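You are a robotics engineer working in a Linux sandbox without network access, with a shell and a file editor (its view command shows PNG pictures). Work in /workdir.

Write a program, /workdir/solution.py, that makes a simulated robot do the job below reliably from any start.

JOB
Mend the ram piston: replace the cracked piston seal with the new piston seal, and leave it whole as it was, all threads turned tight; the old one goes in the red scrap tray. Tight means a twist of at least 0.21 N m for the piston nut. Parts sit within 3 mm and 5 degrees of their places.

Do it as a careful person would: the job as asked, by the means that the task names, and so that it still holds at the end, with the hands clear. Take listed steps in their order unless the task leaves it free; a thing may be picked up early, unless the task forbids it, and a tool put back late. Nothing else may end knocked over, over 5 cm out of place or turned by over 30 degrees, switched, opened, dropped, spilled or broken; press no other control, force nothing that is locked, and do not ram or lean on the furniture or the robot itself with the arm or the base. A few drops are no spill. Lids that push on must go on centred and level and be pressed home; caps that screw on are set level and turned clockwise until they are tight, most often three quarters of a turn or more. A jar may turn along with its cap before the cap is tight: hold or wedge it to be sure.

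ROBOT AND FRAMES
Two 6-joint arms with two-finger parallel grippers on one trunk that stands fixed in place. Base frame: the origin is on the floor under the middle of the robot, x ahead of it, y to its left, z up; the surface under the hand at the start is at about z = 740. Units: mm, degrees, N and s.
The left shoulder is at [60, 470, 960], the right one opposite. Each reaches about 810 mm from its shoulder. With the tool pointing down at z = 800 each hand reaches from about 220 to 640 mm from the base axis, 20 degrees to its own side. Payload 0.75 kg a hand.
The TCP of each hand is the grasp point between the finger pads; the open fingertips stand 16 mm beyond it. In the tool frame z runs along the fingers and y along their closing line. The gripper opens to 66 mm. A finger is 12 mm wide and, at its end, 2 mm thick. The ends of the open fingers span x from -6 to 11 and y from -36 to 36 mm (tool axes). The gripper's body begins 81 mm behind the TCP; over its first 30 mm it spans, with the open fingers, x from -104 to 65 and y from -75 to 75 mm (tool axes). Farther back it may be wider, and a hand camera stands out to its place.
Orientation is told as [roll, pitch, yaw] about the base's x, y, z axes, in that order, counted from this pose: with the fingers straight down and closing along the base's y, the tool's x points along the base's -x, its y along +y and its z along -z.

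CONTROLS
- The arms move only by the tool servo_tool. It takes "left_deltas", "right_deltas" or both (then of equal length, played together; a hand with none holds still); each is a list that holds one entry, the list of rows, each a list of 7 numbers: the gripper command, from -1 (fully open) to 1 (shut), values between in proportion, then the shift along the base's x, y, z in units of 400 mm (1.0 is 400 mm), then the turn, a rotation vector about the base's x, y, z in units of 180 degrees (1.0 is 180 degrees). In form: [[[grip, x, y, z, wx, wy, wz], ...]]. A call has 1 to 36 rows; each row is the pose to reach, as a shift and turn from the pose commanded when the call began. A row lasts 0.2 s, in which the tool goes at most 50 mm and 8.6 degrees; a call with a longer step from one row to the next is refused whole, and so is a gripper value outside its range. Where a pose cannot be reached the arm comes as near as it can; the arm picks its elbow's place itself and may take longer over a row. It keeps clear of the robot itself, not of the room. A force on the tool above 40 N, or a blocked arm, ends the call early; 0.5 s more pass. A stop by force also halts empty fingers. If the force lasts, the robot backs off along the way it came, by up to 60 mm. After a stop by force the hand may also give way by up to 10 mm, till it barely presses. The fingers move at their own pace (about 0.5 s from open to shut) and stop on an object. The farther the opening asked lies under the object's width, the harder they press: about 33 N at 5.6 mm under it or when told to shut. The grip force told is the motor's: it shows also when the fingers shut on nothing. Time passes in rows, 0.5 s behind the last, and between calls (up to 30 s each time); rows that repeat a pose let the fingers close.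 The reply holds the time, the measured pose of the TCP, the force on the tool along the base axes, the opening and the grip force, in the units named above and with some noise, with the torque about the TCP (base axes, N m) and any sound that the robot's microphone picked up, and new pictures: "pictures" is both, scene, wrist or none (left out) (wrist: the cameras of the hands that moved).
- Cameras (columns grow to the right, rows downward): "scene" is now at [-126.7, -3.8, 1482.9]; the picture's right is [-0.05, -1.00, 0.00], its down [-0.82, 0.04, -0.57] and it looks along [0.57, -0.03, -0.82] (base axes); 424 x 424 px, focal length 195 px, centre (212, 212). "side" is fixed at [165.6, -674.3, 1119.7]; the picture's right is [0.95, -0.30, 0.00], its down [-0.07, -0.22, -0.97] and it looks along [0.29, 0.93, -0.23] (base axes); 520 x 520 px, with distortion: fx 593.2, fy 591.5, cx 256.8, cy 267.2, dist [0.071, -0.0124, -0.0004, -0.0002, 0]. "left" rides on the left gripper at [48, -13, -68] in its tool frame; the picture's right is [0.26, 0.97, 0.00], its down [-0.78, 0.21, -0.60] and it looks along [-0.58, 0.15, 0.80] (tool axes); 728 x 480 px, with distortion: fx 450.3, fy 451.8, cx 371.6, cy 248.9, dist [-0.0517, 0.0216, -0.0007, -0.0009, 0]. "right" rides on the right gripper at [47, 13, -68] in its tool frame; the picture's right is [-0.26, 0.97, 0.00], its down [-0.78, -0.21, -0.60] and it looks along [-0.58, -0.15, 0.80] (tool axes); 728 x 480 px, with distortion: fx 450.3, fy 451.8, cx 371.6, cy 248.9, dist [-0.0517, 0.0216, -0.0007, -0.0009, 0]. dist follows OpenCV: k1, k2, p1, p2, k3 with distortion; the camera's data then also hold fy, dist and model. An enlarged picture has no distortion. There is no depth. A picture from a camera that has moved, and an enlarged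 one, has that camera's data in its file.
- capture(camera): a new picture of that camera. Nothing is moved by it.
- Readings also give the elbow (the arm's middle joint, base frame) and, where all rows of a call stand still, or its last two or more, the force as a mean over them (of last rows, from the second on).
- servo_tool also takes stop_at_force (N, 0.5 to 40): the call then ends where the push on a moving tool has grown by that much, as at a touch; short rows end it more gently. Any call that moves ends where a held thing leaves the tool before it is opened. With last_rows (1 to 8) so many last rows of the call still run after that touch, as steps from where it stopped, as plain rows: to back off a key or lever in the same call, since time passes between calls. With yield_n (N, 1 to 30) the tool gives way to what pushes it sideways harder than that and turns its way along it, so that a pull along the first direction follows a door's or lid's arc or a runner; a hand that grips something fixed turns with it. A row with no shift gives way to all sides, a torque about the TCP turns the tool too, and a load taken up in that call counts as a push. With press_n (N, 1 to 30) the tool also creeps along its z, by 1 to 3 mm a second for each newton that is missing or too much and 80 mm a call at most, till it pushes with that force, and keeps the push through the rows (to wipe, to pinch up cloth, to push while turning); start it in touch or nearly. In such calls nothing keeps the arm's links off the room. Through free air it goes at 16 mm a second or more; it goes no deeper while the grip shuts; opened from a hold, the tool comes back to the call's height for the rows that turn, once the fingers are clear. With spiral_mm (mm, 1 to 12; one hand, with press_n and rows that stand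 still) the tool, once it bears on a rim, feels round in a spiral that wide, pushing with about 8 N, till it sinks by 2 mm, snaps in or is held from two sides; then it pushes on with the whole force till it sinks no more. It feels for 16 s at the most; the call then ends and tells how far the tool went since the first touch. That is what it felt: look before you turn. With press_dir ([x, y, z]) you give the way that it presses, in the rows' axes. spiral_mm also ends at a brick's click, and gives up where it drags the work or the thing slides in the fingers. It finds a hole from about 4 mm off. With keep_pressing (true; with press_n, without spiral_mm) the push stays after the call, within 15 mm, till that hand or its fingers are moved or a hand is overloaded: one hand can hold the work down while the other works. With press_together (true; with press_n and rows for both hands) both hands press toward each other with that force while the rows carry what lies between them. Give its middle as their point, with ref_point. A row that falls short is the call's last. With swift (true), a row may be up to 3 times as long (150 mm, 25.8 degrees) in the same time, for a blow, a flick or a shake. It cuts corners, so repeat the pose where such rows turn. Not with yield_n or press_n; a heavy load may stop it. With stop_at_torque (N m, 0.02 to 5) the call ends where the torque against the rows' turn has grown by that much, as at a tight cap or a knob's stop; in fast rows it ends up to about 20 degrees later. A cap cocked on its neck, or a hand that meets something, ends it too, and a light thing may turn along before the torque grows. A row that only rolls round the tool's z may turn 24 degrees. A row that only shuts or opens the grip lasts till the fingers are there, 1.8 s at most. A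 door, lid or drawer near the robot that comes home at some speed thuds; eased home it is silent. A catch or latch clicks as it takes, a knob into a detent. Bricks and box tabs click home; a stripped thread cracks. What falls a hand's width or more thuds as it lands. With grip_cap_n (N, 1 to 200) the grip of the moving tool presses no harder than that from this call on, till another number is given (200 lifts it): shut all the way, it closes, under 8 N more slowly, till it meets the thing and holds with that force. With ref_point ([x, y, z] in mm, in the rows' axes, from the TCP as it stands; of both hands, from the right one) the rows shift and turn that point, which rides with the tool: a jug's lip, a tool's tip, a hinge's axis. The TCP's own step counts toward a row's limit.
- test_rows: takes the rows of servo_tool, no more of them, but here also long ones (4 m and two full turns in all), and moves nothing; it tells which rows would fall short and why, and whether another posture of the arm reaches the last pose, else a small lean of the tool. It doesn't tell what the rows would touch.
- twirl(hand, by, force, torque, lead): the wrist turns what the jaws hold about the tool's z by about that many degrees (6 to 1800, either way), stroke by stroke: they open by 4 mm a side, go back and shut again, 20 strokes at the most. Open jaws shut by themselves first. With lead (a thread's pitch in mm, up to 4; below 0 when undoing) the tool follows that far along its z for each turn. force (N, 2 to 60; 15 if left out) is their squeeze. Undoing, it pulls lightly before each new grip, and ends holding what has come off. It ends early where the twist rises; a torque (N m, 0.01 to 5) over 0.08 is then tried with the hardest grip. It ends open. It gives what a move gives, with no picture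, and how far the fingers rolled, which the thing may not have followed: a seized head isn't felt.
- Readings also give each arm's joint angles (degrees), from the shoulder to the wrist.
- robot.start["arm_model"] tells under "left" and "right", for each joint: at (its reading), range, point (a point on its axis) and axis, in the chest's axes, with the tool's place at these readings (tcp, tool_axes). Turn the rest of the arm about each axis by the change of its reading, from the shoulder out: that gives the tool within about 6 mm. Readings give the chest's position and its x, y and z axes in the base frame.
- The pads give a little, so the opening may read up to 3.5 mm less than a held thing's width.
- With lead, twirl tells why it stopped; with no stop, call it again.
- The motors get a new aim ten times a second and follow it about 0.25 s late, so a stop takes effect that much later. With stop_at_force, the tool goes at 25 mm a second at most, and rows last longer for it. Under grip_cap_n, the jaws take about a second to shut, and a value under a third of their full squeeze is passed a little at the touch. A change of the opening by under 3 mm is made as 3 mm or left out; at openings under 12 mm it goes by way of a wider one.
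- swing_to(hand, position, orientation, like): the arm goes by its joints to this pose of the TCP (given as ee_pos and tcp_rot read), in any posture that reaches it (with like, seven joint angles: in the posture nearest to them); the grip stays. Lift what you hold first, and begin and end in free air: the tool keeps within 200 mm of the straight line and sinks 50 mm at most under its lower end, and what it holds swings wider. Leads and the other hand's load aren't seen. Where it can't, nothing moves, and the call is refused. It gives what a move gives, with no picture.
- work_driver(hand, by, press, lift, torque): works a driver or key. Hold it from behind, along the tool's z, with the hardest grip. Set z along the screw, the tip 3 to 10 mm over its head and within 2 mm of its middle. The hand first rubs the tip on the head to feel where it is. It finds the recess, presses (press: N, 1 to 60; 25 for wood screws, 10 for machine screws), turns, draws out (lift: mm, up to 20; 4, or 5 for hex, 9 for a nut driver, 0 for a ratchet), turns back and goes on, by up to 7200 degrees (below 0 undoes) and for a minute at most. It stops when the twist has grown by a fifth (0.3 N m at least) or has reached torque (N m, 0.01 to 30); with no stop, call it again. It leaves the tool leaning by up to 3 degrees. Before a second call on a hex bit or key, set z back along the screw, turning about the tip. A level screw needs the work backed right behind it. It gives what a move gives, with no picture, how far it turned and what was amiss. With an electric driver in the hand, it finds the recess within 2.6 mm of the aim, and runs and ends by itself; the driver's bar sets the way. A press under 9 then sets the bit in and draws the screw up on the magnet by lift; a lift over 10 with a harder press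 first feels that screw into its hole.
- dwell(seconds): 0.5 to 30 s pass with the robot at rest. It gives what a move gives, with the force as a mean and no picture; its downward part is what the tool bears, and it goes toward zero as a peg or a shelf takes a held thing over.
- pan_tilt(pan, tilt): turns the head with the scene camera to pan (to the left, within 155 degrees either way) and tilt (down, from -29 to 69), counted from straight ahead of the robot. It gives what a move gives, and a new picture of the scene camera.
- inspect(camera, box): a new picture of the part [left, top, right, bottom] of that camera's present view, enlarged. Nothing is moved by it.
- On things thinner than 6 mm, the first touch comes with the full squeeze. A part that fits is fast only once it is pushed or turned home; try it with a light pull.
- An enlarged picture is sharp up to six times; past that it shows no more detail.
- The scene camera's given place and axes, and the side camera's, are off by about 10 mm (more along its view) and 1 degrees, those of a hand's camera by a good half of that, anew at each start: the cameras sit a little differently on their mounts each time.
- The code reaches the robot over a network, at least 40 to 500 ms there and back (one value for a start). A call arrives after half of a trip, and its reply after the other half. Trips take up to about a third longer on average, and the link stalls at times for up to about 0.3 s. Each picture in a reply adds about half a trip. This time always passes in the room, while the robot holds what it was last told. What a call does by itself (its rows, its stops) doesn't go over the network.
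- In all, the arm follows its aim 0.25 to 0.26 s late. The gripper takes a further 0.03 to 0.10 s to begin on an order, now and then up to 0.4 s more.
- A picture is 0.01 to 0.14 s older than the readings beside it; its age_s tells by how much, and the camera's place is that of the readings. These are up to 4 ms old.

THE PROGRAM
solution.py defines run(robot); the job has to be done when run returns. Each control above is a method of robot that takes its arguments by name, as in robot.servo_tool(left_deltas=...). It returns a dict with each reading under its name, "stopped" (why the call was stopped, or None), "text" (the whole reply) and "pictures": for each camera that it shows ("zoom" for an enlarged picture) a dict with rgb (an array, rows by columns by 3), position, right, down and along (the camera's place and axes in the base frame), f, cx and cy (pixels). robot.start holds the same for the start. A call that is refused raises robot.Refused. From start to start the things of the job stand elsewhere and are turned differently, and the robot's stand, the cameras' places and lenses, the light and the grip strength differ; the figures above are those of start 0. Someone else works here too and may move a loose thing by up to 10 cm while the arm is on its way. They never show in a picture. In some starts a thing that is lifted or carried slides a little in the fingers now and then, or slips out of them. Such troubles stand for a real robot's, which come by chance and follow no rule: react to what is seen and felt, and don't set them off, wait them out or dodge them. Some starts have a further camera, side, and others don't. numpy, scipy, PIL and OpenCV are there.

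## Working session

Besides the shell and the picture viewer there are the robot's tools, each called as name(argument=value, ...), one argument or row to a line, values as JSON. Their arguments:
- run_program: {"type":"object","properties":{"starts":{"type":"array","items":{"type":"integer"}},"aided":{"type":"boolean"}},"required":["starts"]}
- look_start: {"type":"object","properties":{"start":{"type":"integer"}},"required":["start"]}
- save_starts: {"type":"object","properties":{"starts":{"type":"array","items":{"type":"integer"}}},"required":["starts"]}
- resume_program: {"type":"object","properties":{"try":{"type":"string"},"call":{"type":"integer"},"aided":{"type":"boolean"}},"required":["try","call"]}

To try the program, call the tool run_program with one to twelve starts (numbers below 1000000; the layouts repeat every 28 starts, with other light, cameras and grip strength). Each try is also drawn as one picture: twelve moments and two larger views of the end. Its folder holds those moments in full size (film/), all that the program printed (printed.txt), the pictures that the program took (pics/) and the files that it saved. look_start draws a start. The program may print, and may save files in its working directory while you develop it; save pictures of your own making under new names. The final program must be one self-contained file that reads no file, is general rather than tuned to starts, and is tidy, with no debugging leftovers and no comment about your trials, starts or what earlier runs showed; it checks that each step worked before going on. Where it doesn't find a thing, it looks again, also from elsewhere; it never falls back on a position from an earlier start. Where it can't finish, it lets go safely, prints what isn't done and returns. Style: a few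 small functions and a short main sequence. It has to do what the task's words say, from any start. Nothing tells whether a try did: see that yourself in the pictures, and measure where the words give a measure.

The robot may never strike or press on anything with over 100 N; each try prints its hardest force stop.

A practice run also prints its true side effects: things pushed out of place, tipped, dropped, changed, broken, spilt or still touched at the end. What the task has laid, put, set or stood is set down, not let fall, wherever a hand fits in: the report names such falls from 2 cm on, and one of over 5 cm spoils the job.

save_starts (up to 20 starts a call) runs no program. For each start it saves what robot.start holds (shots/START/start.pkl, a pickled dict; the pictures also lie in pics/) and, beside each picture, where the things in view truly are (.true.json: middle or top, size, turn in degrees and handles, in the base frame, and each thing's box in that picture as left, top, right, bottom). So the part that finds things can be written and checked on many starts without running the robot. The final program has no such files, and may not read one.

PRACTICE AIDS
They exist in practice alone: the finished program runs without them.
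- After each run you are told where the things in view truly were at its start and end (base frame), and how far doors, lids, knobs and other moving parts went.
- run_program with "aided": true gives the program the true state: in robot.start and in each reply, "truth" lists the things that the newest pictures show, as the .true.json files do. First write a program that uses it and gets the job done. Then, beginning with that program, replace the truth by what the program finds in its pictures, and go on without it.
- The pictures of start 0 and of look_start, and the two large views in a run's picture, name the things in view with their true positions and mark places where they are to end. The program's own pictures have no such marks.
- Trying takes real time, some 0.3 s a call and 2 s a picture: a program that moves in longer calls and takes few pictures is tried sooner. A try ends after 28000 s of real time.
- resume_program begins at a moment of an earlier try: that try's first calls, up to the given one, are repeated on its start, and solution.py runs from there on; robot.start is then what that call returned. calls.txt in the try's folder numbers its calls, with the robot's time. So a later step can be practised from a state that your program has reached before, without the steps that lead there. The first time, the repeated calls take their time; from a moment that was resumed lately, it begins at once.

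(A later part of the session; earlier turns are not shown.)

```bash
cd /workdir; cat src/c_vision.py src/e_bench.py
```

```text
# ---------------------------------------------------------------- pictures

MAT_POINTS = grid(np.arange(172, 660, 4), np.arange(-300, 640, 4), [TABLE_HEIGHT])


class View:
    """A picture, with the pose of its camera and the part of it that nothing in the hand covers."""

    def __init__(self, picture, pose=None):
        self.rgb = picture['rgb']
        self.size = np.array(self.rgb.shape[1::-1])
        axes = np.array([picture['right'], picture['down'], picture['along']]).T
        self.pose = frame(turn(turn_of(axes)), picture['position']) if pose is None else pose
        self.focal = np.array([picture['f'], picture.get('fy', picture['f'])])
        self.centre = np.array([picture['cx'], picture['cy']]) - 0.5
        self.dist = np.array(picture.get('dist', np.zeros(5)), float)
        r, g, b = np.log(cv2.GaussianBlur(self.rgb.astype(np.float32), (0, 0), 0.7) + 14).transpose(2, 0, 1)
        self.tones = np.dstack([(r + g + b) / 3, 2 * (r - g), 2 * (b - g)])
        self.free = np.ones(self.rgb.shape[:2], np.float32)

    def project(self, points):
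        """Pixels of points that are given in the camera's axes."""
        x, y = np.moveaxis(points[..., :2] / np.maximum(points[..., 2:], 1), -1, 0)
        k1, k2, p1, p2, k3 = self.dist
        r = np.minimum(x * x + y * y, 2)
        gain = 1 + r * (k1 + r * (k2 + r * k3))
        return np.stack([x * gain + 2 * p1 * x * y + p2 * (r + 2 * x * x),
                         y * gain + 2 * p2 * x * y + p1 * (r + 2 * y * y)], -1) * self.focal + self.centre

    def pixels(self, points):
        return self.project(put(inv(self.pose), points))

    def sample(self, image, pixels):
        """Values of an image at an array (m, n, 2) of pixels; zero outside it."""
        return cv2.remap(image, pixels.astype(np.float32), None, cv2.INTER_LINEAR)

    def sees(self, pixels):
        inside = ((pixels > 3) & (pixels < self.size - 4)).all(-1)
        return inside & (self.sample(self.free, pixels[None])[0] > 0.5)

    def cover(self, points):
        """Leaves out the part of the picture that lies behind these points."""
        hull = cv2.convexHull(self.pixels(points).clip(-3000, 3000).astype(np.int32))
        cv2.fillConvexPoly(self.free, hull, 0)
        cv2.polylines(self.free, [hull], True, 0, 7)

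    @cached_property
    def contrasts(self):
        """The tones counted from those of the mat nearby, which takes out shadows and colour casts."""
        tones = self.tones[::4, ::4]
        green = (tones[..., 1:2] < -0.08) & (tones[..., 2:] < -0.12) & (tones[..., 1:2] + tones[..., 2:] < -0.45)
        usual = np.median(tones[green[..., 0] | ~green.any()], 0)
        sums = cv2.GaussianBlur(np.dstack([tones - usual, np.ones_like(green)]) * green, (0, 0), 8)
        return self.tones - usual - cv2.resize(sums[..., :3] / (sums[..., 3:] + 0.05), self.size)

    @lru_cache(8)
    def likeness(self, tone):
        """For each pixel, from 0 to 1, how much it looks like the tone."""
        spread = 0.13 + 0.27 * norm(tone[1:])
        return np.exp(-np.square((self.contrasts - tone) / [0.55, spread, spread]).sum(2)).astype(np.float32)

    def search(self, marks, places, unseen=0.2):
        """The place at which the marks match the picture best, and how well, from 0 to 1."""
        score = np.ones(len(places))
        for tone, points in marks:
            pixels = self.pixels(places[:, None] + points)
            score *= unseen + self.sample((self.likeness(tone) - unseen) * self.free, pixels).mean(1)
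        return places[score.argmax()], abs(score.max()) ** (1 / len(marks))

    def find_edges(self, points, tangents, reach):
        """For model edge points in camera axes: the nearby picture edges, their normals and weights."""
        at = self.project(points)
        along = unit(self.project(points + 0.2 * tangents) - at)
        normal = along[:, ::-1] * [-1, 1]
        s = np.arange(-reach - 1.5, reach + 1.6, 0.5)
        line = at[:, None] + s[:, None] * normal[:, None]
        tones = sum(self.sample(self.tones, (line + k * along[:, None]).clip(0, self.size - 1.01))
                    for k in (-1.5, 0, 1.5)) / 3
        step, s = norm(tones[:, 4:] - tones[:, :-4], axis=2), s[3:-3]
        before, mid, after = step[:, :-2], step[:, 1:-1], step[:, 2:]
        score = ((mid >= before) & (mid > after)) * mid / (mid + 0.25) * np.exp(-(s / reach) ** 2)
        best = np.arange(len(at)), score.argmax(1)
        fine = 0.25 * (before - after)[best] / np.minimum((before + after - 2 * mid)[best], -1e-6)
        weight = (score[best] > 0) * np.clip((mid[best] - 0.04) / 0.15, 0, 1)
        return at + (s[best[1]] + fine.clip(-0.5, 0.5))[:, None] * normal, normal, weight


def fit(sights, prior, spread, start=None):
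    """Refines the pose of a thing on the edges in its pictures.

    sights holds pairs of a view and a function that gives the thing's edges as seen from an eye point.
    spread is how far the pose may be off the prior, along and about the thing's axes.
    Returns the share of edge points that were found in place, and the pose.
    """
    pose, stiffness = prior if start is None else start, np.diag(1 / np.square(spread))
    for reach in (14, 10, 8, 6, 4, 3, 2, 2):
        misses, slopes, weights = [], [], []
        for view, seen_from in sights:
            to_camera = inv(view.pose) @ pose
            edges = seen_from(inv(to_camera)[:3, 3])
            if len(edges):
                edges = edges[view.sees(view.project(put(to_camera, edges[:, :3])))]
            if len(edges) < 20:
                return 0.0, pose
            at, normal, weight = view.find_edges(put(to_camera, edges[:, :3]), edges[:, 3:] @ to_camera[:3, :3].T, reach)
            miss, *nudged = [((view.project(put(to_camera @ twist(x), edges[:, :3])) - at) * normal).sum(1)
                             for x in np.r_[np.zeros((1, 6)), np.eye(6) / 100]]
            misses.append(miss), slopes.append((nudged - miss).T * 100), weights.append(weight)
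        miss, slope, weight = map(np.concatenate, (misses, slopes, weights))
        x, off = np.zeros(6), difference(np.eye(4), inv(prior) @ pose)
        for _ in range(12):
            trust = slope.T * weight / (1 + ((miss + slope @ x) * 4 / reach) ** 2) / max(reach, 3)
            x = -np.linalg.solve(trust @ slope + stiffness, trust @ miss + stiffness @ off)
        pose = pose @ twist(x)
    return float(np.mean((np.abs(miss + slope @ x) < 1) & (weight > 0.2))), pose


def best_fit(view, thing, guesses, spread):
    """The best of the fits that begin at these poses; a very good one ends the search."""
    best = 0.0, thing.pose
    for guess in guesses:
        best = max(best, fit([(view, thing.edges(guess))], guess, spread), key=itemgetter(0))
        if best[0] > 0.8:
            break
    return best

# ---------------------------------------------------------------- finding things and getting about

# Where the left hand looks from in a search: x, y and its lean.
LOOKOUTS = (380, 250, -20), (260, 100, -30), (380, 480, -20), (270, 400, -30), (380, 20, 0), (480, 300, 0)


class Bench:
    """The table with the things of the job, as far as they are known, and the two hands."""

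    def __init__(self, robot):
        readings = dict(robot.start)
        self.robot, self.left, self.right = robot, Hand(robot, readings, 'left'), Hand(robot, readings, 'right')
        self.table = Thing('table', [ROBOT_STAND])
        self.ram, self.tray, self.piston = make_ram(), make_tray(), make_piston()
        self.old_seal = ring('cracked seal', GREY, 25.5, 12, HUB_BORE, 113.5)
        self.new_seal = ring('new seal', BLUE, 25.5, 12, HUB_BORE, 113.5)
        self.nut = ring('piston nut', BRASS, 17.2, 14, ROD_BORE, 168, sides=6)
        self.stack = [ring('back-up ring', WHITE, 24.5, 7, HUB_BORE, 125.5),
                      ring('guide ring', ORANGE, 25, 10, HUB_BORE, 132.5),
                      ring('end plate', STEEL, 24, 12, ROD_BORE, 142.5),
                      ring('thrust washer', BLACK, 18, 8, ROD_BORE, 154.5), self.nut]
        for part in [self.piston, *self.stack]:
            part.put_on(self.ram, shift(z=NUT_HOME if part is self.nut else part.seat))
        self.old_seal.put_on(self.piston, shift(z=self.old_seal.seat))
        self.head, self.head_error, self.floor = None, np.eye(4), TABLE_HEIGHT

    def other(self, hand):
        return self.right if hand is self.left else self.left

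    def on_mat(self, point):
        return shift(point[0], point[1], self.floor)

    def overview(self):
        """An enlarged picture of the mat from the head."""
        self.head = self.head or View(self.robot.pan_tilt(pan=15, tilt=52)['pictures']['scene'])
        pixels = self.head.pixels(MAT_POINTS).clip(0, self.head.size - 1)
        box = [int(v) for v in (*pixels.min(0), *pixels.max(0))]
        view = View(self.robot.inspect(camera='scene', box=box)['pictures']['zoom'])
        view.pose = self.head_error @ view.pose
        return view

    def views(self):
        """Pictures of the mat: from the head, and from the left hand at one place after another."""
        yield self.overview()
        for x, y, lean in LOOKOUTS:
            self.travel(self.left, self.on_mat((x, y)) @ grasp(0, lean, 220))
            yield self.overview()
            yield self.left.look()

    def apart(self, thing, places, distance):
        """Which places are too far from the other parts on the mat for one of those to be taken for the thing."""
        others = [other.pose[:2, 3] for other in self.table.load if other is not thing and other.bore and thing.bore]
        return (norm(places[:, :2] - np.reshape(others, (-1, 1, 2)), axis=2) > distance).all(0)

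    def sightings(self, thing, least):
        """Searches the whole mat, and puts the thing at one place after another where there is something like it."""
        places, solids = MAT_POINTS + [0, 0, self.floor - TABLE_HEIGHT], self.table.shape(without=thing)
        places, before = places[self.apart(thing, places, 36)], (thing.base or self.table, thing.pose)
        for view in self.views():
            place, score = view.search(thing.marks, places[~hidden(places + [0, 0, 12], view.pose[:3, 3], solids)], 0)
            thing.put_on(self.table, shift(*place))
            quality, pose = (1, thing.pose) if score > least else self.match(view, thing)
            if quality > 0.6:
                thing.put_on(self.table, straightened(pose))
                places = places[norm(places - place, axis=1) > 30]
                yield place
            thing.put_on(*before)

    def find(self, thing):
        if next(self.sightings(thing, 0.45), None) is None:
            raise Unfinished(f'the {thing.name} was not found')

    def spot(self, view, thing, R):
        """How well, and at which pose near its last one, the tones of a thing that is turned by R show on the mat."""
        rest = thing.resting(R)
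        near = put(self.on_mat(thing.pose[:3, 3]), grid(range(-44, 45, 2), range(-44, 45, 2), [0]))
        place, score = view.search([(tone, put(rest, points)) for tone, points in thing.marks[:2]], near)
        return score, shift(*place) @ rest

    def usual_poses(self, view, thing):
        base = thing.base
        if base is self.table:
            score, pose = self.spot(view, thing, np.eye(3))
            return [pose @ spin(heading(thing.pose[:3, 0])), thing.pose] if score > 0.25 else []
        if isinstance(base, Hand):
            return [thing.pose @ shift(*step) for step in grid((0, -4, 4), [0], (0, -4, 4))]
        heights = np.arange(self.lowest(thing), base.solids[-1][2] + 3, 4)
        return [thing.pose] + [base.pose @ shift(z=z) for z in heights]

    def odd_poses(self, view, thing):
        """Poses of a part that has cocked on its post, or that leans or lies on its side on the mat."""
        if thing.base in (self.ram, self.piston):
            entry = thing.base.pose @ shift(z=thing.entry - thing.base.seat - 4)
            return [entry @ frame(turn([*axis, 0])) for axis in polygon(22, 12)]
        if thing.base is not self.table or not thing.bore or thing.pose[0, 3] > self.ram.pose[0, 3] + LEAFLET_BEHIND:
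            return []
        spots = [self.spot(view, thing, turn([0, 0, way]) @ turn([0, slope, 0]))
                 for slope, way in grid((20, 40, 65, 90), range(0, 360, 20))]
        known = [thing.pose] if tilt_of(thing.pose) > ASKEW else []
        return known + [pose for score, pose in sorted(spots, key=itemgetter(0), reverse=True)[:24] if score > 0.35]

    def lowest(self, part):
        return NUT_HOME if part is self.nut else part.seat - part.base.seat

    def match(self, view, thing):
        """Measures a thing in a close view. Returns how well it fits, and its pose."""
        turns = {4: range(0, 180, 15), 6: (0, 20, 40)}.get(len(thing.solids[0][0]), [0])

        def fitted(poses, tilt):
            guesses = [pose @ spin(angle) for pose in poses for angle in turns]
            quality, pose = best_fit(view, thing, guesses, [8, 8, 6, tilt, tilt, 8])
            if thing.base in (self.ram, self.piston):
                quality *= (inv(thing.base.pose) @ pose)[2, 3] > self.lowest(thing) - 5
            elif thing.base is self.table and tilt_of(pose) < ASKEW:
                quality *= self.apart(thing, pose[None, :3, 3], 20)[0]
            return quality, pose

        usual = fitted(self.usual_poses(view, thing), 2.5)
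        odd = fitted(self.odd_poses(view, thing), 15) if usual[0] < 0.6 else usual
        return odd if odd[0] > 0.6 else usual

    def recognise(self, view, thing):
        """The pose of a thing in a close view, or None if it is not there."""
        quality, pose = self.match(view, thing)
        return pose if quality > (0.4 if isinstance(thing.base, Hand) else 0.5) else None

    def travel(self, hand, target):
        """Moves up as far as the way over the things on the table needs, across, and down to the target."""
        start, hull, solids = hand.pose, hand.hull(hand.value('width')), self.table.shape()
        lowest = min(put(frame(T[:3, :3]), hull)[:, 2].min() for T in (start, target))
        limits = [(T, hand.headroom(T)) for T in (start, target)]
        for z in self.floor - lowest + np.arange(25, 240, 12):
            ends = [shift(z=np.clip(z - T[2, 3], 0, most)) @ T for T, most in limits]
            if all(gap(put(between(*ends, share), hull), solids) > 12 for share in np.linspace(0, 1, 20)):
                break
        if ends[0][2, 3] > start[2, 3] + 3:
            hand.move(ends[0], 20)
        hand.move(ends[1])
        hand.settle(target, 3, 20)

    def carry(self, hand, target):
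        """Travels with a part, low over the mat as far as the way is clear, so that it can't fall far if it slips."""
        low, high = sorted((hand.pose, target), key=lambda T: T[2, 3])
        hull, solids = hand.hull(hand.value('width')), self.table.shape()
        start = shift(z=self.floor + 34 - put(low, hull)[:, 2].min()) @ low
        way, rise = high[:2, 3] - start[:2, 3], high[2, 3] - start[2, 3]
        stations = (shift(*unit(way) * length) @ start for length in range(0, int(norm(way)), 10))
        clear = list(takewhile(lambda T: gap(put(T, hull), solids) > 16 and hand.reaches(shift(z=rise) @ T), stations))
        if len(clear) > 3 and rise > 60:
            self.travel(hand, clear[-1])
        self.travel(hand, target)

    def grip_at(self, hand, part):
        """The most natural hand pose at a part that the arm reaches with room to spare, or None."""
        pose, yaws, tip = part.pose, np.arange(-90, 91, 15.0), part.tip
        centre, flats = shift(*pose[:3, 3]), heading(pose[:3, 0])
        if tilt_of(pose) > ASKEW:
            yaws, tip = [(heading(pose[:3, 2]) + 90) % 180 - 90], -2
            centre = shift(*put(pose, [0, 0, (part.tip + part.solids[-1][2]) / 2]))
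        elif part is self.nut:
            yaws += (flats + 7.5) % 15 - 7.5

        def awkwardness(yaw):
            return abs(yaw) / 30 + (part is self.nut) * abs((yaw - flats + 30) % 60 - 30) / 4

        if part.base is not self.table:
            return centre @ grasp(min(yaws, key=awkwardness), 0, tip)
        centre[0, 3], back = max(centre[0, 3], NEAREST_GRIP), max(self.ram.pose[0, 3] + 95, pose[0, 3] + 35)
        solids, hull, options = self.table.shape(without=part), hand.hull()[:BARE], []
        for yaw, lean in grid(yaws, (0, 12, 24, 34, -12, -24, -34, -45)):
            grip = centre @ grasp(yaw, lean, tip)
            points, slant = put(grip, hull), np.degrees(np.arccos(np.clip(-grip[:3, 2] @ pose[:3, 2], -1, 1)))
            room = gap(points, solids)
            if room > -3:
                room = min(room, (back + (points[:, 2] - self.floor) / 2 - points[:, 0]).min())
                eye = put(grip @ shift(z=-35), hand.mount[:3, 3])
                blind = hidden(put(pose, circle(part.width / 2, part.solids[-1][2])), eye, solids).mean()
                cost = awkwardness(yaw) + slant / 8 + 50 * (slant > 100) + max(0, 14 - room) * 1.5 + 20 * blind
                options.append((cost, grip))
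        grips = (grip for _, grip in sorted(options, key=itemgetter(0)))
        return next((grip for grip in grips if hand.reaches(grip) and hand.reaches(grip @ shift(z=-55))), None)

    def measure(self, hand, thing):
        """Measures a thing from just above where it is thought to be. Returns the view, or None if it is not there."""
        for offset in (shift(z=-35), shift(22, 0, -60), shift(0, 10, -35)):
            expected = thing.pose
            over = shift(*expected[:3, 3]) @ frame(DOWN, (-70, 0, 130)) if thing is self.tray else self.grip_at(hand, thing)
            if over is None:
                return None
            self.travel(hand, over @ offset)
            view = hand.look()
            for part in hand.load:
                view.cover(put(part.pose, corners(part.solids)))
            pose = self.recognise(view, thing)
            if pose is not None:
                if thing.base is self.ram and thing is not self.nut and abs(pose[2, 3] - self.floor - thing.seat) < 2.5:
                    pose[2, 3] = self.floor + thing.seat
                thing.put_on(thing.base, straightened(pose) if thing.bore else upright(pose))
                if norm(difference(expected, pose)[:3]) < (40 if thing is self.tray else 15):
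                    return view
        return None

    def locate(self, hand, thing):
        """Measures a thing, searching the mat for it if it has gone, and returns the view of it.

        A part that was on the rod and is seen nowhere else is taken to be there still.
        """
        view, sightings = self.measure(hand, thing), self.sightings(thing, 0.5)
        while view is None:
            self.withdraw(hand)
            if next(sightings, None) is None:
                if thing.base is self.table:
                    raise Unfinished(f'the {thing.name} was not found')
                break
            self.withdraw(self.left)
            if self.grip_at(hand, thing) is None:
                view = self.measure(self.other(hand), thing)
                self.withdraw(self.other(hand))
            else:
                view = self.measure(hand, thing)
        return view

    def withdraw(self, hand):
        """Takes a hand to where it is clear of the work and hides nothing from the head."""
        self.travel(hand, frame(DOWN, (400, 330 if hand is self.left else -270, TABLE_HEIGHT + 280)))

    def free_place(self, hand, wish, places, footprint):
        """The pose that sets the held part down nearest to the wish, on bare mat and with room for the hand."""
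        view, solids, hull = self.overview(), self.table.shape(), hand.hull()[:BARE]
        bare = view.sample(view.likeness(MAT), view.pixels(places[:, None] + footprint)) > 0.2
        cost = norm(places[:, :2] - wish[:2], axis=1) + 3000 * (1 - bare.mean(1))
        for thing in self.table.load:
            cost += 20 * (80 - norm(places[:, :2] - thing.pose[:2, 3], axis=1)).clip(0)
        for place in map(self.on_mat, places[cost.argsort()]):
            upright_grip = place @ grasp(0, 0, 2)
            if gap(put(upright_grip, hull), solids) > 16 and hand.reaches(shift(z=220) @ upright_grip):
                for pose in (place @ spin(yaw) @ hand.setting_down() for yaw in (0, -90, 90)):
                    if gap(put(pose, hull), solids) > 12 and hand.reaches(pose) and hand.reaches(shift(z=60) @ pose):
                        return pose
        raise Unfinished('there is no free place on the mat')
```

```bash
cd /workdir; cat src/f_job.py
```

```text
# ---------------------------------------------------------------- handling parts

FOOTPRINT = grid(range(-24, 41, 8), range(-56, 57, 8), [0])


def holds(hand, part):
    return hand.grip > 0.9 and abs(hand.value('width') - part.width) < 4.5


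def close_on(hand, part):
    hand.jaws(0)
    if not holds(hand, part):
        raise Mishap('the jaws missed it')
    part.put_on(hand, part.pose)


def let_go(hand, part, base, width=66):
    hand.relax()
    part.put_on(base, upright(part.pose))
    hand.jaws(width)


def lift_off(bench, hand, part):
    """Draws the held part up till it is clear of the rod."""
    if hand.push(ROD_TOP + 10 - part.height_over(bench.ram), 25, step=24, rock=5) > 5 or not holds(hand, part):
        raise Mishap('it did not come off the rod')


def take(bench, hand, part):
    """Picks a part up from the mat, or draws it off the rod."""
    bench.locate(hand, part)
    on_rod, grip = part.base is bench.ram, bench.grip_at(hand, part)
    if grip is None:
        hand_over(bench, bench.other(hand), part)
        raise Mishap('it was out of reach')
    if on_rod and part is bench.nut:
        unscrew(bench, hand, part)
    else:
        hand.settle(grip, 1.0)
        close_on(hand, part)
    if part.pose[0, 3] < NEAREST_LIFT:
        hand.move(shift(NEAREST_LIFT - part.pose[0, 3], 0, 4) @ hand.pose, 10)
    if on_rod:
        lift_off(bench, hand, part)
    elif hand.push(20, 25, step=24) > 5 or not holds(hand, part):
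        raise Mishap('it did not come up')


def recover(bench, hand, part):
    """After a mishap: keeps a part that is held in free air, else lets go and notes where it has most likely got to."""
    if part.base is not hand:
        return hand.jaws(66)
    post = next((post for post in (bench.piston, bench.ram) if post is not part and post.base is bench.table
                 and norm(post.pose[:2, 3] - part.pose[:2, 3]) < 15), None)
    if holds(hand, part):
        hand.relax()
        if post is None or part.height_over(post) > post.solids[-1][2]:
            return
        hand.push(part.seat - post.seat - part.height_over(post), 8, rock=5)
    let_go(hand, part, post or bench.table)
    part.put_on(part.base, post.pose @ shift(z=part.seat - post.seat) if post else bench.on_mat(part.pose[:3, 3]))


def persist(bench, hand, part, step):
    """Does a step with a part, beginning again after each mishap."""
    for attempt in range(8):
        try:
            if attempt:
                recover(bench, hand, part)
            return step(bench, hand, part)
        except Mishap as mishap:
            print(f'{part.name}: {mishap}; trying again')
    raise Unfinished(f'the {part.name} could not be moved')


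def bring(bench, hand, part, deliver):
    """Takes a part and delivers it."""
    def step(bench, hand, part):
        if part.base is not hand:
            take(bench, hand, part)
        deliver(bench, hand, part)

    persist(bench, hand, part, step)


def set_down(bench, hand, part, wish, places, footprint):
    bench.carry(hand, shift(z=14) @ bench.free_place(hand, wish, at_height(places, bench.floor), footprint))
    hand.push(-30, 7, step=14)
    let_go(hand, part, bench.table)
    part.put_on(bench.table, bench.on_mat(part.pose[:3, 3]) @ spin(heading(part.pose[:3, 0])))


def lay_aside(bench, hand, part):
    """Lays a part on the mat nearby, leaving room for the work with both hands while that is still to come."""
    places = grid(range(290, 501, 10), range(-280, 571, 10))
    if bench.old_seal.base is bench.piston:
        places = places[~in_the_way(places)]
    set_down(bench, hand, part, part.pose[:3, 3], places, FOOTPRINT)


def lay_between_hands(bench, hand, part):
    set_down(bench, hand, part, np.array([310, 0]), grid(range(260, 401, 10), range(-60, 61, 10)), FOOTPRINT)


def hand_over(bench, helper, part):
    """Has the other hand bring a part to where both reach it."""
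    if bench.grip_at(helper, part) is not None:
        bench.withdraw(bench.other(helper))
        bring(bench, helper, part, lay_between_hands)
        bench.withdraw(helper)


def clear_hand(bench, hand):
    """Sets down what the hand still holds, and takes it away from the work."""
    for part in list(hand.load):
        recover(bench, hand, part)
    for part in list(hand.load):
        lay_aside(bench, hand, part)
    hand.jaws(66)
    bench.withdraw(hand)


# ---------------------------------------------------------------- the nut

def grip_nut(bench, hand, nut, way):
    """Takes the nut on the rod by the flats that leave most room to turn it counter-clockwise (way 1) or clockwise."""
    hand.jaws(50)
    room, askew = hand.roll_room(-way), heading(nut.pose[:3, 0]) - heading(hand.pose[:3, 0])
    hand.roll(-way * (room - (room + way * askew) % 60))
    yaw = heading(nut.pose[:3, 0]) + 60 * round((heading(-hand.pose[:3, 0]) - heading(nut.pose[:3, 0])) / 60)
    centre = shift(*bench.ram.pose[:2, 3], nut.pose[2, 3])
    nut.put_on(bench.ram, centre @ spin(yaw))
    hand.settle(centre @ grasp(yaw, 0, nut.tip) @ shift(PAD_MIDDLE), 1.0)
    close_on(hand, nut)


def unscrew(bench, hand, nut):
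    """Turns the nut, stroke by stroke, till a light pull lifts it."""
    for _ in range(12):
        grip_nut(bench, hand, nut, 1)
        hand.roll(hand.roll_room(1) - 6)
        if hand.push(10, 8) < 5:
            return
        let_go(hand, nut, bench.ram, 50)
    raise Unfinished('the piston nut does not come off')


def turn_until(hand, torque, idle):
    """One clockwise stroke, in small steps where the twist rises. Tells whether the twist has reached the torque."""
    slow_steps, width = 0, hand.value('width')
    while hand.roll_room(-1) > 3:
        if slow_steps:
            slow_steps -= 1
            hand.roll(-3)
        elif hand.roll(-min(hand.roll_room(-1), 120), 10, stop_at_torque=0.2):
            slow_steps = 5
        twist_now = hand.value('torque')[2] - idle
        if twist_now > torque or (twist_now > 0.6 * torque and hand.value('width') > width + 0.9):
            return True
        if twist_now > 0.2:
            slow_steps = 3
    return False


def screw_on(bench, hand, nut):
    """Sets the nut on the rod, turns it tight and checks that it has come down on the washer."""
    mount(bench, hand, nut)
    hand.roll(-20)
    idle = hand.value('torque')[2]
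    for _ in range(10):
        grip_nut(bench, hand, nut, -1)
        hand.push(-4, 4)
        tight = turn_until(hand, NUT_TORQUE, idle)
        let_go(hand, nut, bench.ram, 50)
        if tight:
            break
    hand.jaws(66)
    hand.unwind()
    bench.locate(hand, nut)
    if not tight or nut.base is not bench.ram or nut.height_over(bench.ram) > NUT_HOME + 2.5:
        raise Mishap('it has not come down tight')


# ---------------------------------------------------------------- the cracked seal

STANDS = grid(range(300, 341, 10), range(-30, 61, 10))


def in_the_way(places):
    """Which places the two hands need when they work on the standing piston."""
    return (places[..., 0] < 430) & (places[..., 1] < 215)


def stand_between_hands(bench, hand, part):
    set_down(bench, hand, part, np.array([310, 20]), STANDS, FOOTPRINT * [1, 2.3, 1])


def sight_from_side(bench, hand, yaw):
    """Measures the standing piston from the side, where its orange ring gives the line of sight."""
    piston, view = bench.piston, hand.look()
    across = put(shift(*piston.pose[:3, 3]) @ spin(yaw), grid([0], range(-50, 51), range(-36, 37)))
    place, _ = view.search([(ORANGE, put(spin(yaw), band(25, z, 75))) for z in (13.5, 20.5)], across)
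    ray = unit(place + [0, 0, 17] - view.pose[:3, 3])
    guesses = [piston.pose] + [frame(piston.pose[:3, :3], place + depth * ray) for depth in (0, 10, -10, 20, -20, 30, -30)]
    quality, pose = best_fit(view, piston, guesses, [8, 8, 8, 4, 4, 4])
    if quality < 0.4:
        raise Mishap('the piston is not in sight')
    piston.put_on(bench.table, upright(hand.level(pose)))


def reach_in(bench, hand, yaw, lean, part, tip, past):
    """Brings a leaning hand from the side to a part of the standing piston, looking at it on the way."""
    piston = bench.piston

    def target(back):
        lift = part.height_over(piston) + back * 0.35
        return shift(*piston.pose[:3, 3]) @ spin(yaw) @ shift(past - back, 0, lift) @ grasp(0, lean, tip)

    bench.travel(hand, target(80))
    for back in (80, 30, 6):
        hand.settle(target(back), 1.2 + back / 20)
        sight_from_side(bench, hand, yaw)
    hand.settle(target(0), 1.0)


def back_out(hand):
    if tilt_of(hand.pose) > 30:
        hand.move(shift(*-70 * unit(hand.pose[:2, 2]), 30) @ hand.pose, 20)


def holds_foot(hand):
    return abs(hand.value('width') - 48.5) < 3


def draw_seal(bench):
    """The left hand holds the piston down by its foot while the right one rocks the seal off the hub."""
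    left, right, piston, seal = bench.left, bench.right, bench.piston, bench.old_seal
    stood, error = piston.pose, left.error
    try:
        reach_in(bench, left, -90, 45, piston, 3, 0)
        left.jaws(0)
        if not holds_foot(left):
            raise Mishap('the piston is not held')
        left.push(-10, 22, 5)
        piston.put_on(bench.table, stood)
        reach_in(bench, right, 90, 53, seal, 1, 2.5)
        close_on(right, seal)
        rise = piston.solids[-1][2] + 10 - seal.height_over(piston)
        short = right.push(rise, 32, 5, rock=5)
        if not holds_foot(left):
            left.jaws(66)
            right.push(-rise, 8)
            raise Mishap('the piston came up with it')
        if short > 3 or not holds(right, seal):
            raise Mishap('it did not come off')
    except Mishap:
        recover(bench, right, seal)
        raise
    finally:
        back_out(right)
        left.relax()
        left.jaws(66)
        back_out(left)
        left.error = error
        piston.put_on(bench.table, stood)
        bench.withdraw(left)
        right.move(frame(DOWN, right.pose[:3, 3]))


def judge_hub(bench, view, seal):
    """Puts the seal at the height on the hub, or off it, with which the piston matches the view best."""
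    piston = bench.piston

    def quality(spot):
        seal.put_on(*spot)
        return bench.match(view, piston)[0]

    on_hub = [(piston, piston.pose @ shift(z=z - piston.seat)) for z in np.arange(seal.seat, HUB_TOP + 4, 4)]
    seal.put_on(*max(on_hub + [(bench.table, np.eye(4))], key=quality))


def look_for_seal(bench, hand, seal):
    """Looks from above whether the seal is still on the standing piston, and searches the mat if it is not."""
    bench.travel(hand, shift(*bench.piston.pose[:3, 3]) @ frame(DOWN, (-15, 0, 115)))
    judge_hub(bench, hand.look(), seal)
    judge_hub(bench, bench.locate(hand, bench.piston), seal)
    if seal.base is bench.table:
        bench.withdraw(hand)
        bench.find(seal)


def scrap(bench, hand, seal):
    """Gets the cracked seal from wherever it is into the tray."""
    piston, tray = bench.piston, bench.tray
    if seal.base is piston:
        bench.withdraw(hand)
        if piston.base is bench.table:
            look_for_seal(bench, bench.left, seal)
    if seal.base is piston:
        if tilt_of(piston.pose) > ASKEW or norm(STANDS - piston.pose[:2, 3], axis=1).min() > 20:
            bring(bench, bench.left, piston, stand_between_hands)
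        draw_seal(bench)
    elif seal.base is not hand:
        if lies_in_tray(bench, hand, seal):
            return
        take(bench, hand, seal)
    bench.locate(hand, tray)
    hand.settle(shift(z=55) @ bench.on_mat(tray.pose[:3, 3]) @ hand.setting_down(), 2, 20)
    if hand.push(-65, 8, 14) > 30:
        raise Mishap('it has not gone down into the tray')
    let_go(hand, seal, bench.table, 58)
    if not lies_in_tray(bench, hand, seal):
        raise Mishap('it is not in the tray')


def lies_in_tray(bench, hand, seal):
    view = bench.locate(hand, bench.tray)
    places = put(bench.tray.pose, grid(range(-40, 41, 2), range(-54, 55, 2), [4]))
    place, score = view.search([seal.marks[0], (RED, np.r_[circle(10, 0), circle(36, 0)])], places)
    if score > 0.4:
        seal.put_on(bench.tray, shift(*place))
    return score > 0.4


# ---------------------------------------------------------------- building the piston up

def take_aim(bench, hand, part):
    """Measures the held part and the ram under it in one picture. Tells whether the part sits straight in the hand."""
    ram = bench.ram
    bench.carry(hand, hand.holding_at(ram.pose @ shift(z=ROD_TOP + 18)))
    view = hand.look()
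    pose = bench.recognise(view, part)
    if pose is None:
        return False
    part.put_on(hand, pose)
    view.cover(put(pose, corners(part.shape())))
    quality, pose = best_fit(view, ram, [ram.pose], [6, 6, 4, 2, 2, 2])
    if quality > 0.5:
        ram.put_on(bench.table, upright(hand.level(pose)))
    return tilt_of(part.place) < ASKEW


def thread(bench, hand, part):
    """Feels the held part's bore onto the rod or the hub and pushes it down. Only the seal takes some force."""
    ram, is_seal = bench.ram, part is bench.new_seal
    hand.feel_in(hand.holding_at(ram.pose @ shift(z=part.entry)), 4)
    if is_seal or part.height_over(ram) < part.entry - 2.5:
        hand.push(part.seat - 3 - part.height_over(ram), 22 if is_seal else 14, rock=5)
    if part.height_over(ram) > min(part.entry - 2.5, part.seat + (20 if is_seal else 5)):
        hand.relax()
        lift_off(bench, hand, part)
        raise Mishap('it did not slide down')


def press_home(bench, hand, seal):
    """Presses the seal down the hub with both fingertips on its face."""
    top = shift(*bench.ram.pose[:2, 3], seal.pose[2, 3] + 12)
    hand.settle(top @ grasp(0, 0, 8), 1.0)
    hand.jaws(40)
    hand.push(seal.seat - 14 - seal.height_over(bench.ram), 30)
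    hand.relax()
    hand.move(shift(z=12) @ hand.pose, 12)
    hand.jaws(66)


def mount(bench, hand, part):
    """Puts the held part on the rod, pushes it to its seat and checks that it sits there."""
    ram = bench.ram
    if tilt_of(part.place) > ASKEW or not take_aim(bench, hand, part):
        lay_aside(bench, hand, part)
        raise Mishap('it sat askew in the fingers')
    thread(bench, hand, part)
    let_go(hand, part, ram)
    bench.locate(hand, part)
    for attempt in range(3 * (part is bench.new_seal)):
        if part.base is ram and tilt_of(part.pose) < ASKEW and (attempt == 0 or part.height_over(ram) > part.seat + 1.5):
            press_home(bench, hand, part)
            bench.locate(hand, part)
    if part.base is not ram or part.height_over(ram) > part.seat + 4.5 or tilt_of(part.pose) > ASKEW:
        raise Mishap('it has not reached its seat')
    part.put_on(ram, ram.pose @ shift(z=part.seat) @ spin(heading(part.place[:3, 0])))


# ---------------------------------------------------------------- the job

def find_ram(bench):
    """Finds the ram from afar and makes sure of it from above. Returns where it was first seen."""
    left, ram = bench.left, bench.ram
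    for place in bench.sightings(ram, 0.3):
        left.settle(shift(*place) @ frame(DOWN, (-80, 0, 260)), 3, 36)
        left.find_mount()
        pose = bench.recognise(left.look(), ram)
        if pose is not None:
            ram.put_on(bench.table, upright(left.level(pose)))
            return place
    raise Unfinished('the ram was not found')


def survey(bench):
    """Finds the ram, the tray and the new seal, and sets the cameras and the left hand's tilt right on the ram."""
    left, ram = bench.left, bench.ram
    bench.withdraw(bench.right)
    bench.right.find_mount()
    first_seen = find_ram(bench)
    for x, z in ((-50, 240), (-30, 225), (0, 215)):
        left.settle(shift(*ram.pose[:3, 3]) @ frame(DOWN, (x, 0, z)), 3, 36)
        ram.put_on(bench.table, upright(left.level(best_fit(left.look(), ram, [ram.pose], [9, 9, 9, 4, 4, 4])[1])))
    bench.floor, bench.head_error = ram.pose[2, 3], shift(*(ram.pose[:3, 3] - first_seen))
    for thing in (bench.tray, bench.new_seal):
        bench.find(thing)


def take_apart(bench):
    if in_the_way(bench.new_seal.pose[:3, 3]):
        bring(bench, bench.left, bench.new_seal, lay_aside)
    for part in reversed(bench.stack):
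        bring(bench, bench.left, part, lay_aside)


def scrap_old_seal(bench):
    try:
        persist(bench, bench.right, bench.old_seal, scrap)
    except Unfinished as trouble:
        if bench.old_seal.base is bench.piston:
            raise
        print(f'Not done: the cracked seal is not seen in the tray ({trouble}).')
    clear_hand(bench, bench.right)


def build_up(bench):
    for part in [bench.piston, bench.new_seal, *bench.stack[:-1]]:
        bring(bench, bench.left, part, mount)


def tighten_nut(bench):
    bring(bench, bench.left, bench.nut, screw_on)


def clear_hands(bench):
    for hand in (bench.right, bench.left):
        try:
            clear_hand(bench, hand)
        except (Mishap, Unfinished) as trouble:
            print(f'The {hand.name} hand is not clear: {trouble}')


def run(robot):
    bench = Bench(robot)
    steps = [survey, take_apart, scrap_old_seal, build_up, tighten_nut]
    try:
        while steps:
            steps[0](bench)
            steps.pop(0)
    except (Mishap, Unfinished, robot.Refused) as trouble:
        print(f'Stopped: {trouble}. Not done:', ', '.join(step.__name__.replace('_', ' ') for step in steps))
    clear_hands(bench)
```

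```bash
cd /workdir; cat dev/dbg2.py dev/full.py build.sh mk.sh ed.py; ls runs/035_start201; ls runs/035_start201/pics | wc -l
```

```text
import pickle as _pk, sys as _sys, time as _time
np.set_printoptions(precision=1, suppress=True, linewidth=200)
class Logged:
    def __init__(s, robot): s._r = robot; s.start = robot.start; s.Refused = robot.Refused; s.n = 0; s._f = open('log.pkl', 'wb'); _pk.dump(robot.start, s._f); s.last = robot.start; G['robot'] = s
    def __getattr__(s, name):
        def f(**k):
            o = getattr(s._r, name)(**k); s.n += 1; _pk.dump((name, k, o), s._f); s._f.flush(); s.last = o
            if 'truth' in o and o.get('pictures'): G['truth'] = o['truth']
            snd = [l for l in o['text'].split('\n') if 'sound' in l.lower() or 'heard' in l.lower()]
            if o['stopped'] or snd: print('   !! #%d' % s.n, o['stopped'], snd)
            return o
        return f
G = {'k': 0, 'depth': 0, 'verbose': False}
def N(): return '#%d' % G['robot'].n if 'robot' in G else ''
def P(T): return '%s %s' % (T[:3, 3], turn_of(T[:3, :3]))
def show(h, tag=''):
    T = h.pose
    print('   ', N(), h.name[0], tag, T[:3, 3], turn_of(T[:3, :3] @ DOWN), 'F', h.value('ft_force'), 'Tz', h.value('torque')[2], 'w', h.value('width'))
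def extra(o):
    print('   ', [l for l in o['text'].split('\n') if not l.startswith(('left_', 'right_', 'chest', 'head', 'time_s', 'left joints', 'right joints'))])
def truth(*names):
    print('      truth', [(t['name'][:9], t.get('centre'), t.get('tilt')) for t in G.get('truth', []) if any(n in t['name'] for n in names)])
def overlay(view, pose, edges, name):
    C = inv(view.pose) @ pose; E = edges(inv(C)[:3, 3]); uv = view.project(put(C, E[:, :3])); im = view.rgb.copy()
    for p in (uv[view.sees(uv)] if len(uv) else []): cv2.circle(im, tuple((p * 16).astype(int)), 12, (255, 0, 255), -1, cv2.LINE_AA, 4)
    cv2.imwrite(name + '.jpg', im[..., ::-1], [cv2.IMWRITE_JPEG_QUALITY, 92])
_best_fit = best_fit
def best_fit(view, thing, guesses, spread):
    q, pose = _best_fit(view, thing, guesses, spread); G['k'] += 1
    print('   ', N(), 'fit', thing.name, 'on', thing.base.name, 'q %.2f' % q, P(pose), 'moved', difference(thing.pose, pose)[:3], 'tilt %.1f' % tilt_of(pose))
    if 'robot' in G:
        overlay(view, pose, thing.edges(pose), 'ov%03d_%s' % (G['robot'].n, thing.name.replace(' ', '_')))
        _pk.dump((G['robot'].n, view.pose, view.free > 0, thing.name, thing.base.name, thing.pose, pose, q), open('fits.pkl', 'ab'))
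    return q, pose
_search = View.search
def _s(self, marks, places, *a):
    p, sc = _search(self, marks, places, *a)
    if len(places) != 2025: print("   ", N(), "search", p, "%.2f" % sc)
    return p, sc
View.search = _s
def _wrap_hand(name, always=True):
    f = getattr(Hand, name)
    def g(self, *a, **k):
        n0 = G['robot'].n if 'robot' in G else 0
        r = f(self, *a, **k)
        if 'robot' in G and G['robot'].n > n0 and (always or G['verbose']):
            tag = name + '(%d)' % (G['robot'].n - n0)
            if name in ('settle', 'feel_in'): tag += ' miss %s' % difference(self.pose, a[0])
            if name in ('push', 'roll', 'jaws'): tag += ' %.1f' % a[0]
            if name in ('push', 'find_mount'): tag += ' -> %.1f' % r
            show(self, tag)
        return r
    setattr(Hand, name, g)
for _n in ('settle', 'push', 'roll', 'jaws', 'find_mount', 'feel_in'): _wrap_hand(_n)
for _n in ('move', 'relax'): _wrap_hand(_n, False)
def keep(name, bench):
    things = {}
    for k, t in list(vars(bench).items()) + [('stack%d' % i, t) for i, t in enumerate(bench.stack)]:
        if isinstance(t, Thing):
            things[t.name] = dict(base=t.base.name if t.base else None, place=t.place, **({a: getattr(t, a) for a in ('error', 'grip', 'command', 'sag', 'mount')} if isinstance(t, Hand) else {}))
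    _pk.dump((things, bench.head_error, bench.floor, getattr(bench, 'extra', None), dict(bench.left.readings, pictures=None)), open('%s.pkl' % name, 'wb')); print('KEEP', name, N(), 't', bench.left.readings['time_s'])
class _Start:
    def __init__(s, r, st): s._r = r; s.start = st
    def __getattr__(s, n): return getattr(s._r, n)
def thaw(robot, path, start):
    st = _pk.load(open('/workdir/shots/%d/start.pkl' % start, 'rb'))
    b = Bench(_Start(robot, st)); things, b.head_error, b.floor, b.extra, rd = _pk.load(open(path, 'rb'))
    b.left.readings.update(rd); b.left.readings.update({k: v for k, v in robot.start.items() if k != 'pictures'})
    by = {t.name: t for t in list(vars(b).values()) + b.stack if isinstance(t, Thing)}
    for t in by.values(): t.load = []
    for n, d in things.items():
        t = by[n]; t.base = by.get(d.pop('base')); vars(t).update(d)
        if t.base: t.base.load.append(t)
    return b

_run = run
def _trace(name):
    f = globals()[name]
    def g(bench, *a, **k):
        what = ' '.join(getattr(x, 'name', '') for x in a if isinstance(x, Thing) and not isinstance(x, Hand))
        print('>>', N(), 't %.0f' % bench.left.readings['time_s'], name, what)
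        if name in ('bring', 'scrap_old_seal', 'draw_seal', 'mount', 'look_into_tray'):
            keep('k%04d' % G['robot'].n, bench)
        try: return f(bench, *a, **k)
        finally:
            if name in ('mount', 'take_aim', 'screw_on', 'lies_in_tray') and a: truth(a[-1].name.split()[-1])
    g.__name__ = name
    globals()[name] = g
for _n in 'survey take_apart scrap_old_seal build_up tighten_nut clear_hands bring take recover lay_aside stand_between_hands unscrew screw_on draw_seal hand_over lay_between_hands look_for_seal lies_in_tray lift_off take_aim thread press_home mount'.split(): _trace(_n)
def run(robot):
    t = _time.process_time(); _run(Logged(robot)); print('cpu', _time.process_time() - t); print('\n' * 2500)
#!/bin/bash
# usage: build.sh [experiment]
if [ -n "$1" ]; then cat src/*.py dev/dbg2.py dev/$1.py > solution.py; else cat src/*.py > solution.py; fi
python3 -m py_compile solution.py && wc -l solution.py
#!/bin/bash
# usage: mk.sh run keepname start 'python body using b'
cat src/*.py dev/dbg2.py dev/full.py dev/res.py > solution.py
python3 - "$@" >> solution.py <<'P'
import sys
print("PATH, START = '/workdir/runs/%s/%s.pkl', %s" % tuple(sys.argv[1:4]))
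print('def REST(b):\n' + '\n'.join('    ' + l for l in sys.argv[4].split('\n')))
P
python3 -m py_compile solution.py && wc -l solution.py
def sub(path, old, new):
    s = open(path).read(); assert s.count(old) == 1, (path, old, s.count(old)); open(path, 'w').write(s.replace(old, new))
def cut(path, a, b, new):
    s = open(path).read(); i = s.index(a); j = s.index(b, i) if b else len(s); assert i < j; open(path, 'w').write(s[:i] + new + s[j:])
a, b, c, d, e, f = ['/workdir/src/%s.py' % n for n in 'a_geo b_things c_vision d_hand e_bench f_job'.split()]
calls.txt
film
film.png
fits.pkl
k0021.pkl
k0106.pkl
k0134.pkl
k0160.pkl
k0181.pkl
k0204.pkl
k0205.pkl
k0240.pkl
k0301.pkl
k0368.pkl
k0451.pkl
k0492.pkl
k0513.pkl
log.pkl
ov013_ram.jpg
ov015_ram.jpg
ov017_ram.jpg
ov019_ram.jpg
ov023_piston_nut.jpg
ov088_piston_nut.jpg
ov092_piston_nut.jpg
ov110_thrust_washer.jpg
ov138_end_plate.jpg
ov164_guide_ring.jpg
ov184_back-up_ring.jpg
ov209_piston_body.jpg
ov244_piston_body.jpg
ov246_piston_body.jpg
ov249_piston_body.jpg
ov267_piston_body.jpg
ov270_piston_body.jpg
ov279_piston_body.jpg
ov295_piston_body.jpg
ov298_piston_body.jpg
ov301_piston_body.jpg
ov306_piston_body.jpg
ov309_piston_body.jpg
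ov313_piston_body.jpg
ov333_piston_body.jpg
ov337_piston_body.jpg
ov343_piston_body.jpg
ov360_piston_body.jpg
ov363_piston_body.jpg
ov368_piston_body.jpg
ov374_piston_body.jpg
ov377_piston_body.jpg
ov382_piston_body.jpg
ov406_piston_body.jpg
ov409_piston_body.jpg
ov415_piston_body.jpg
ov436_piston_body.jpg
ov439_piston_body.jpg
ov445_piston_body.jpg
ov448_piston_body.jpg
ov451_piston_body.jpg
ov454_piston_body.jpg
ov457_piston_body.jpg
ov505_piston_body.jpg
ov509_piston_body.jpg
ov513_piston_body.jpg
pics
printed.txt
solution.py
138
```

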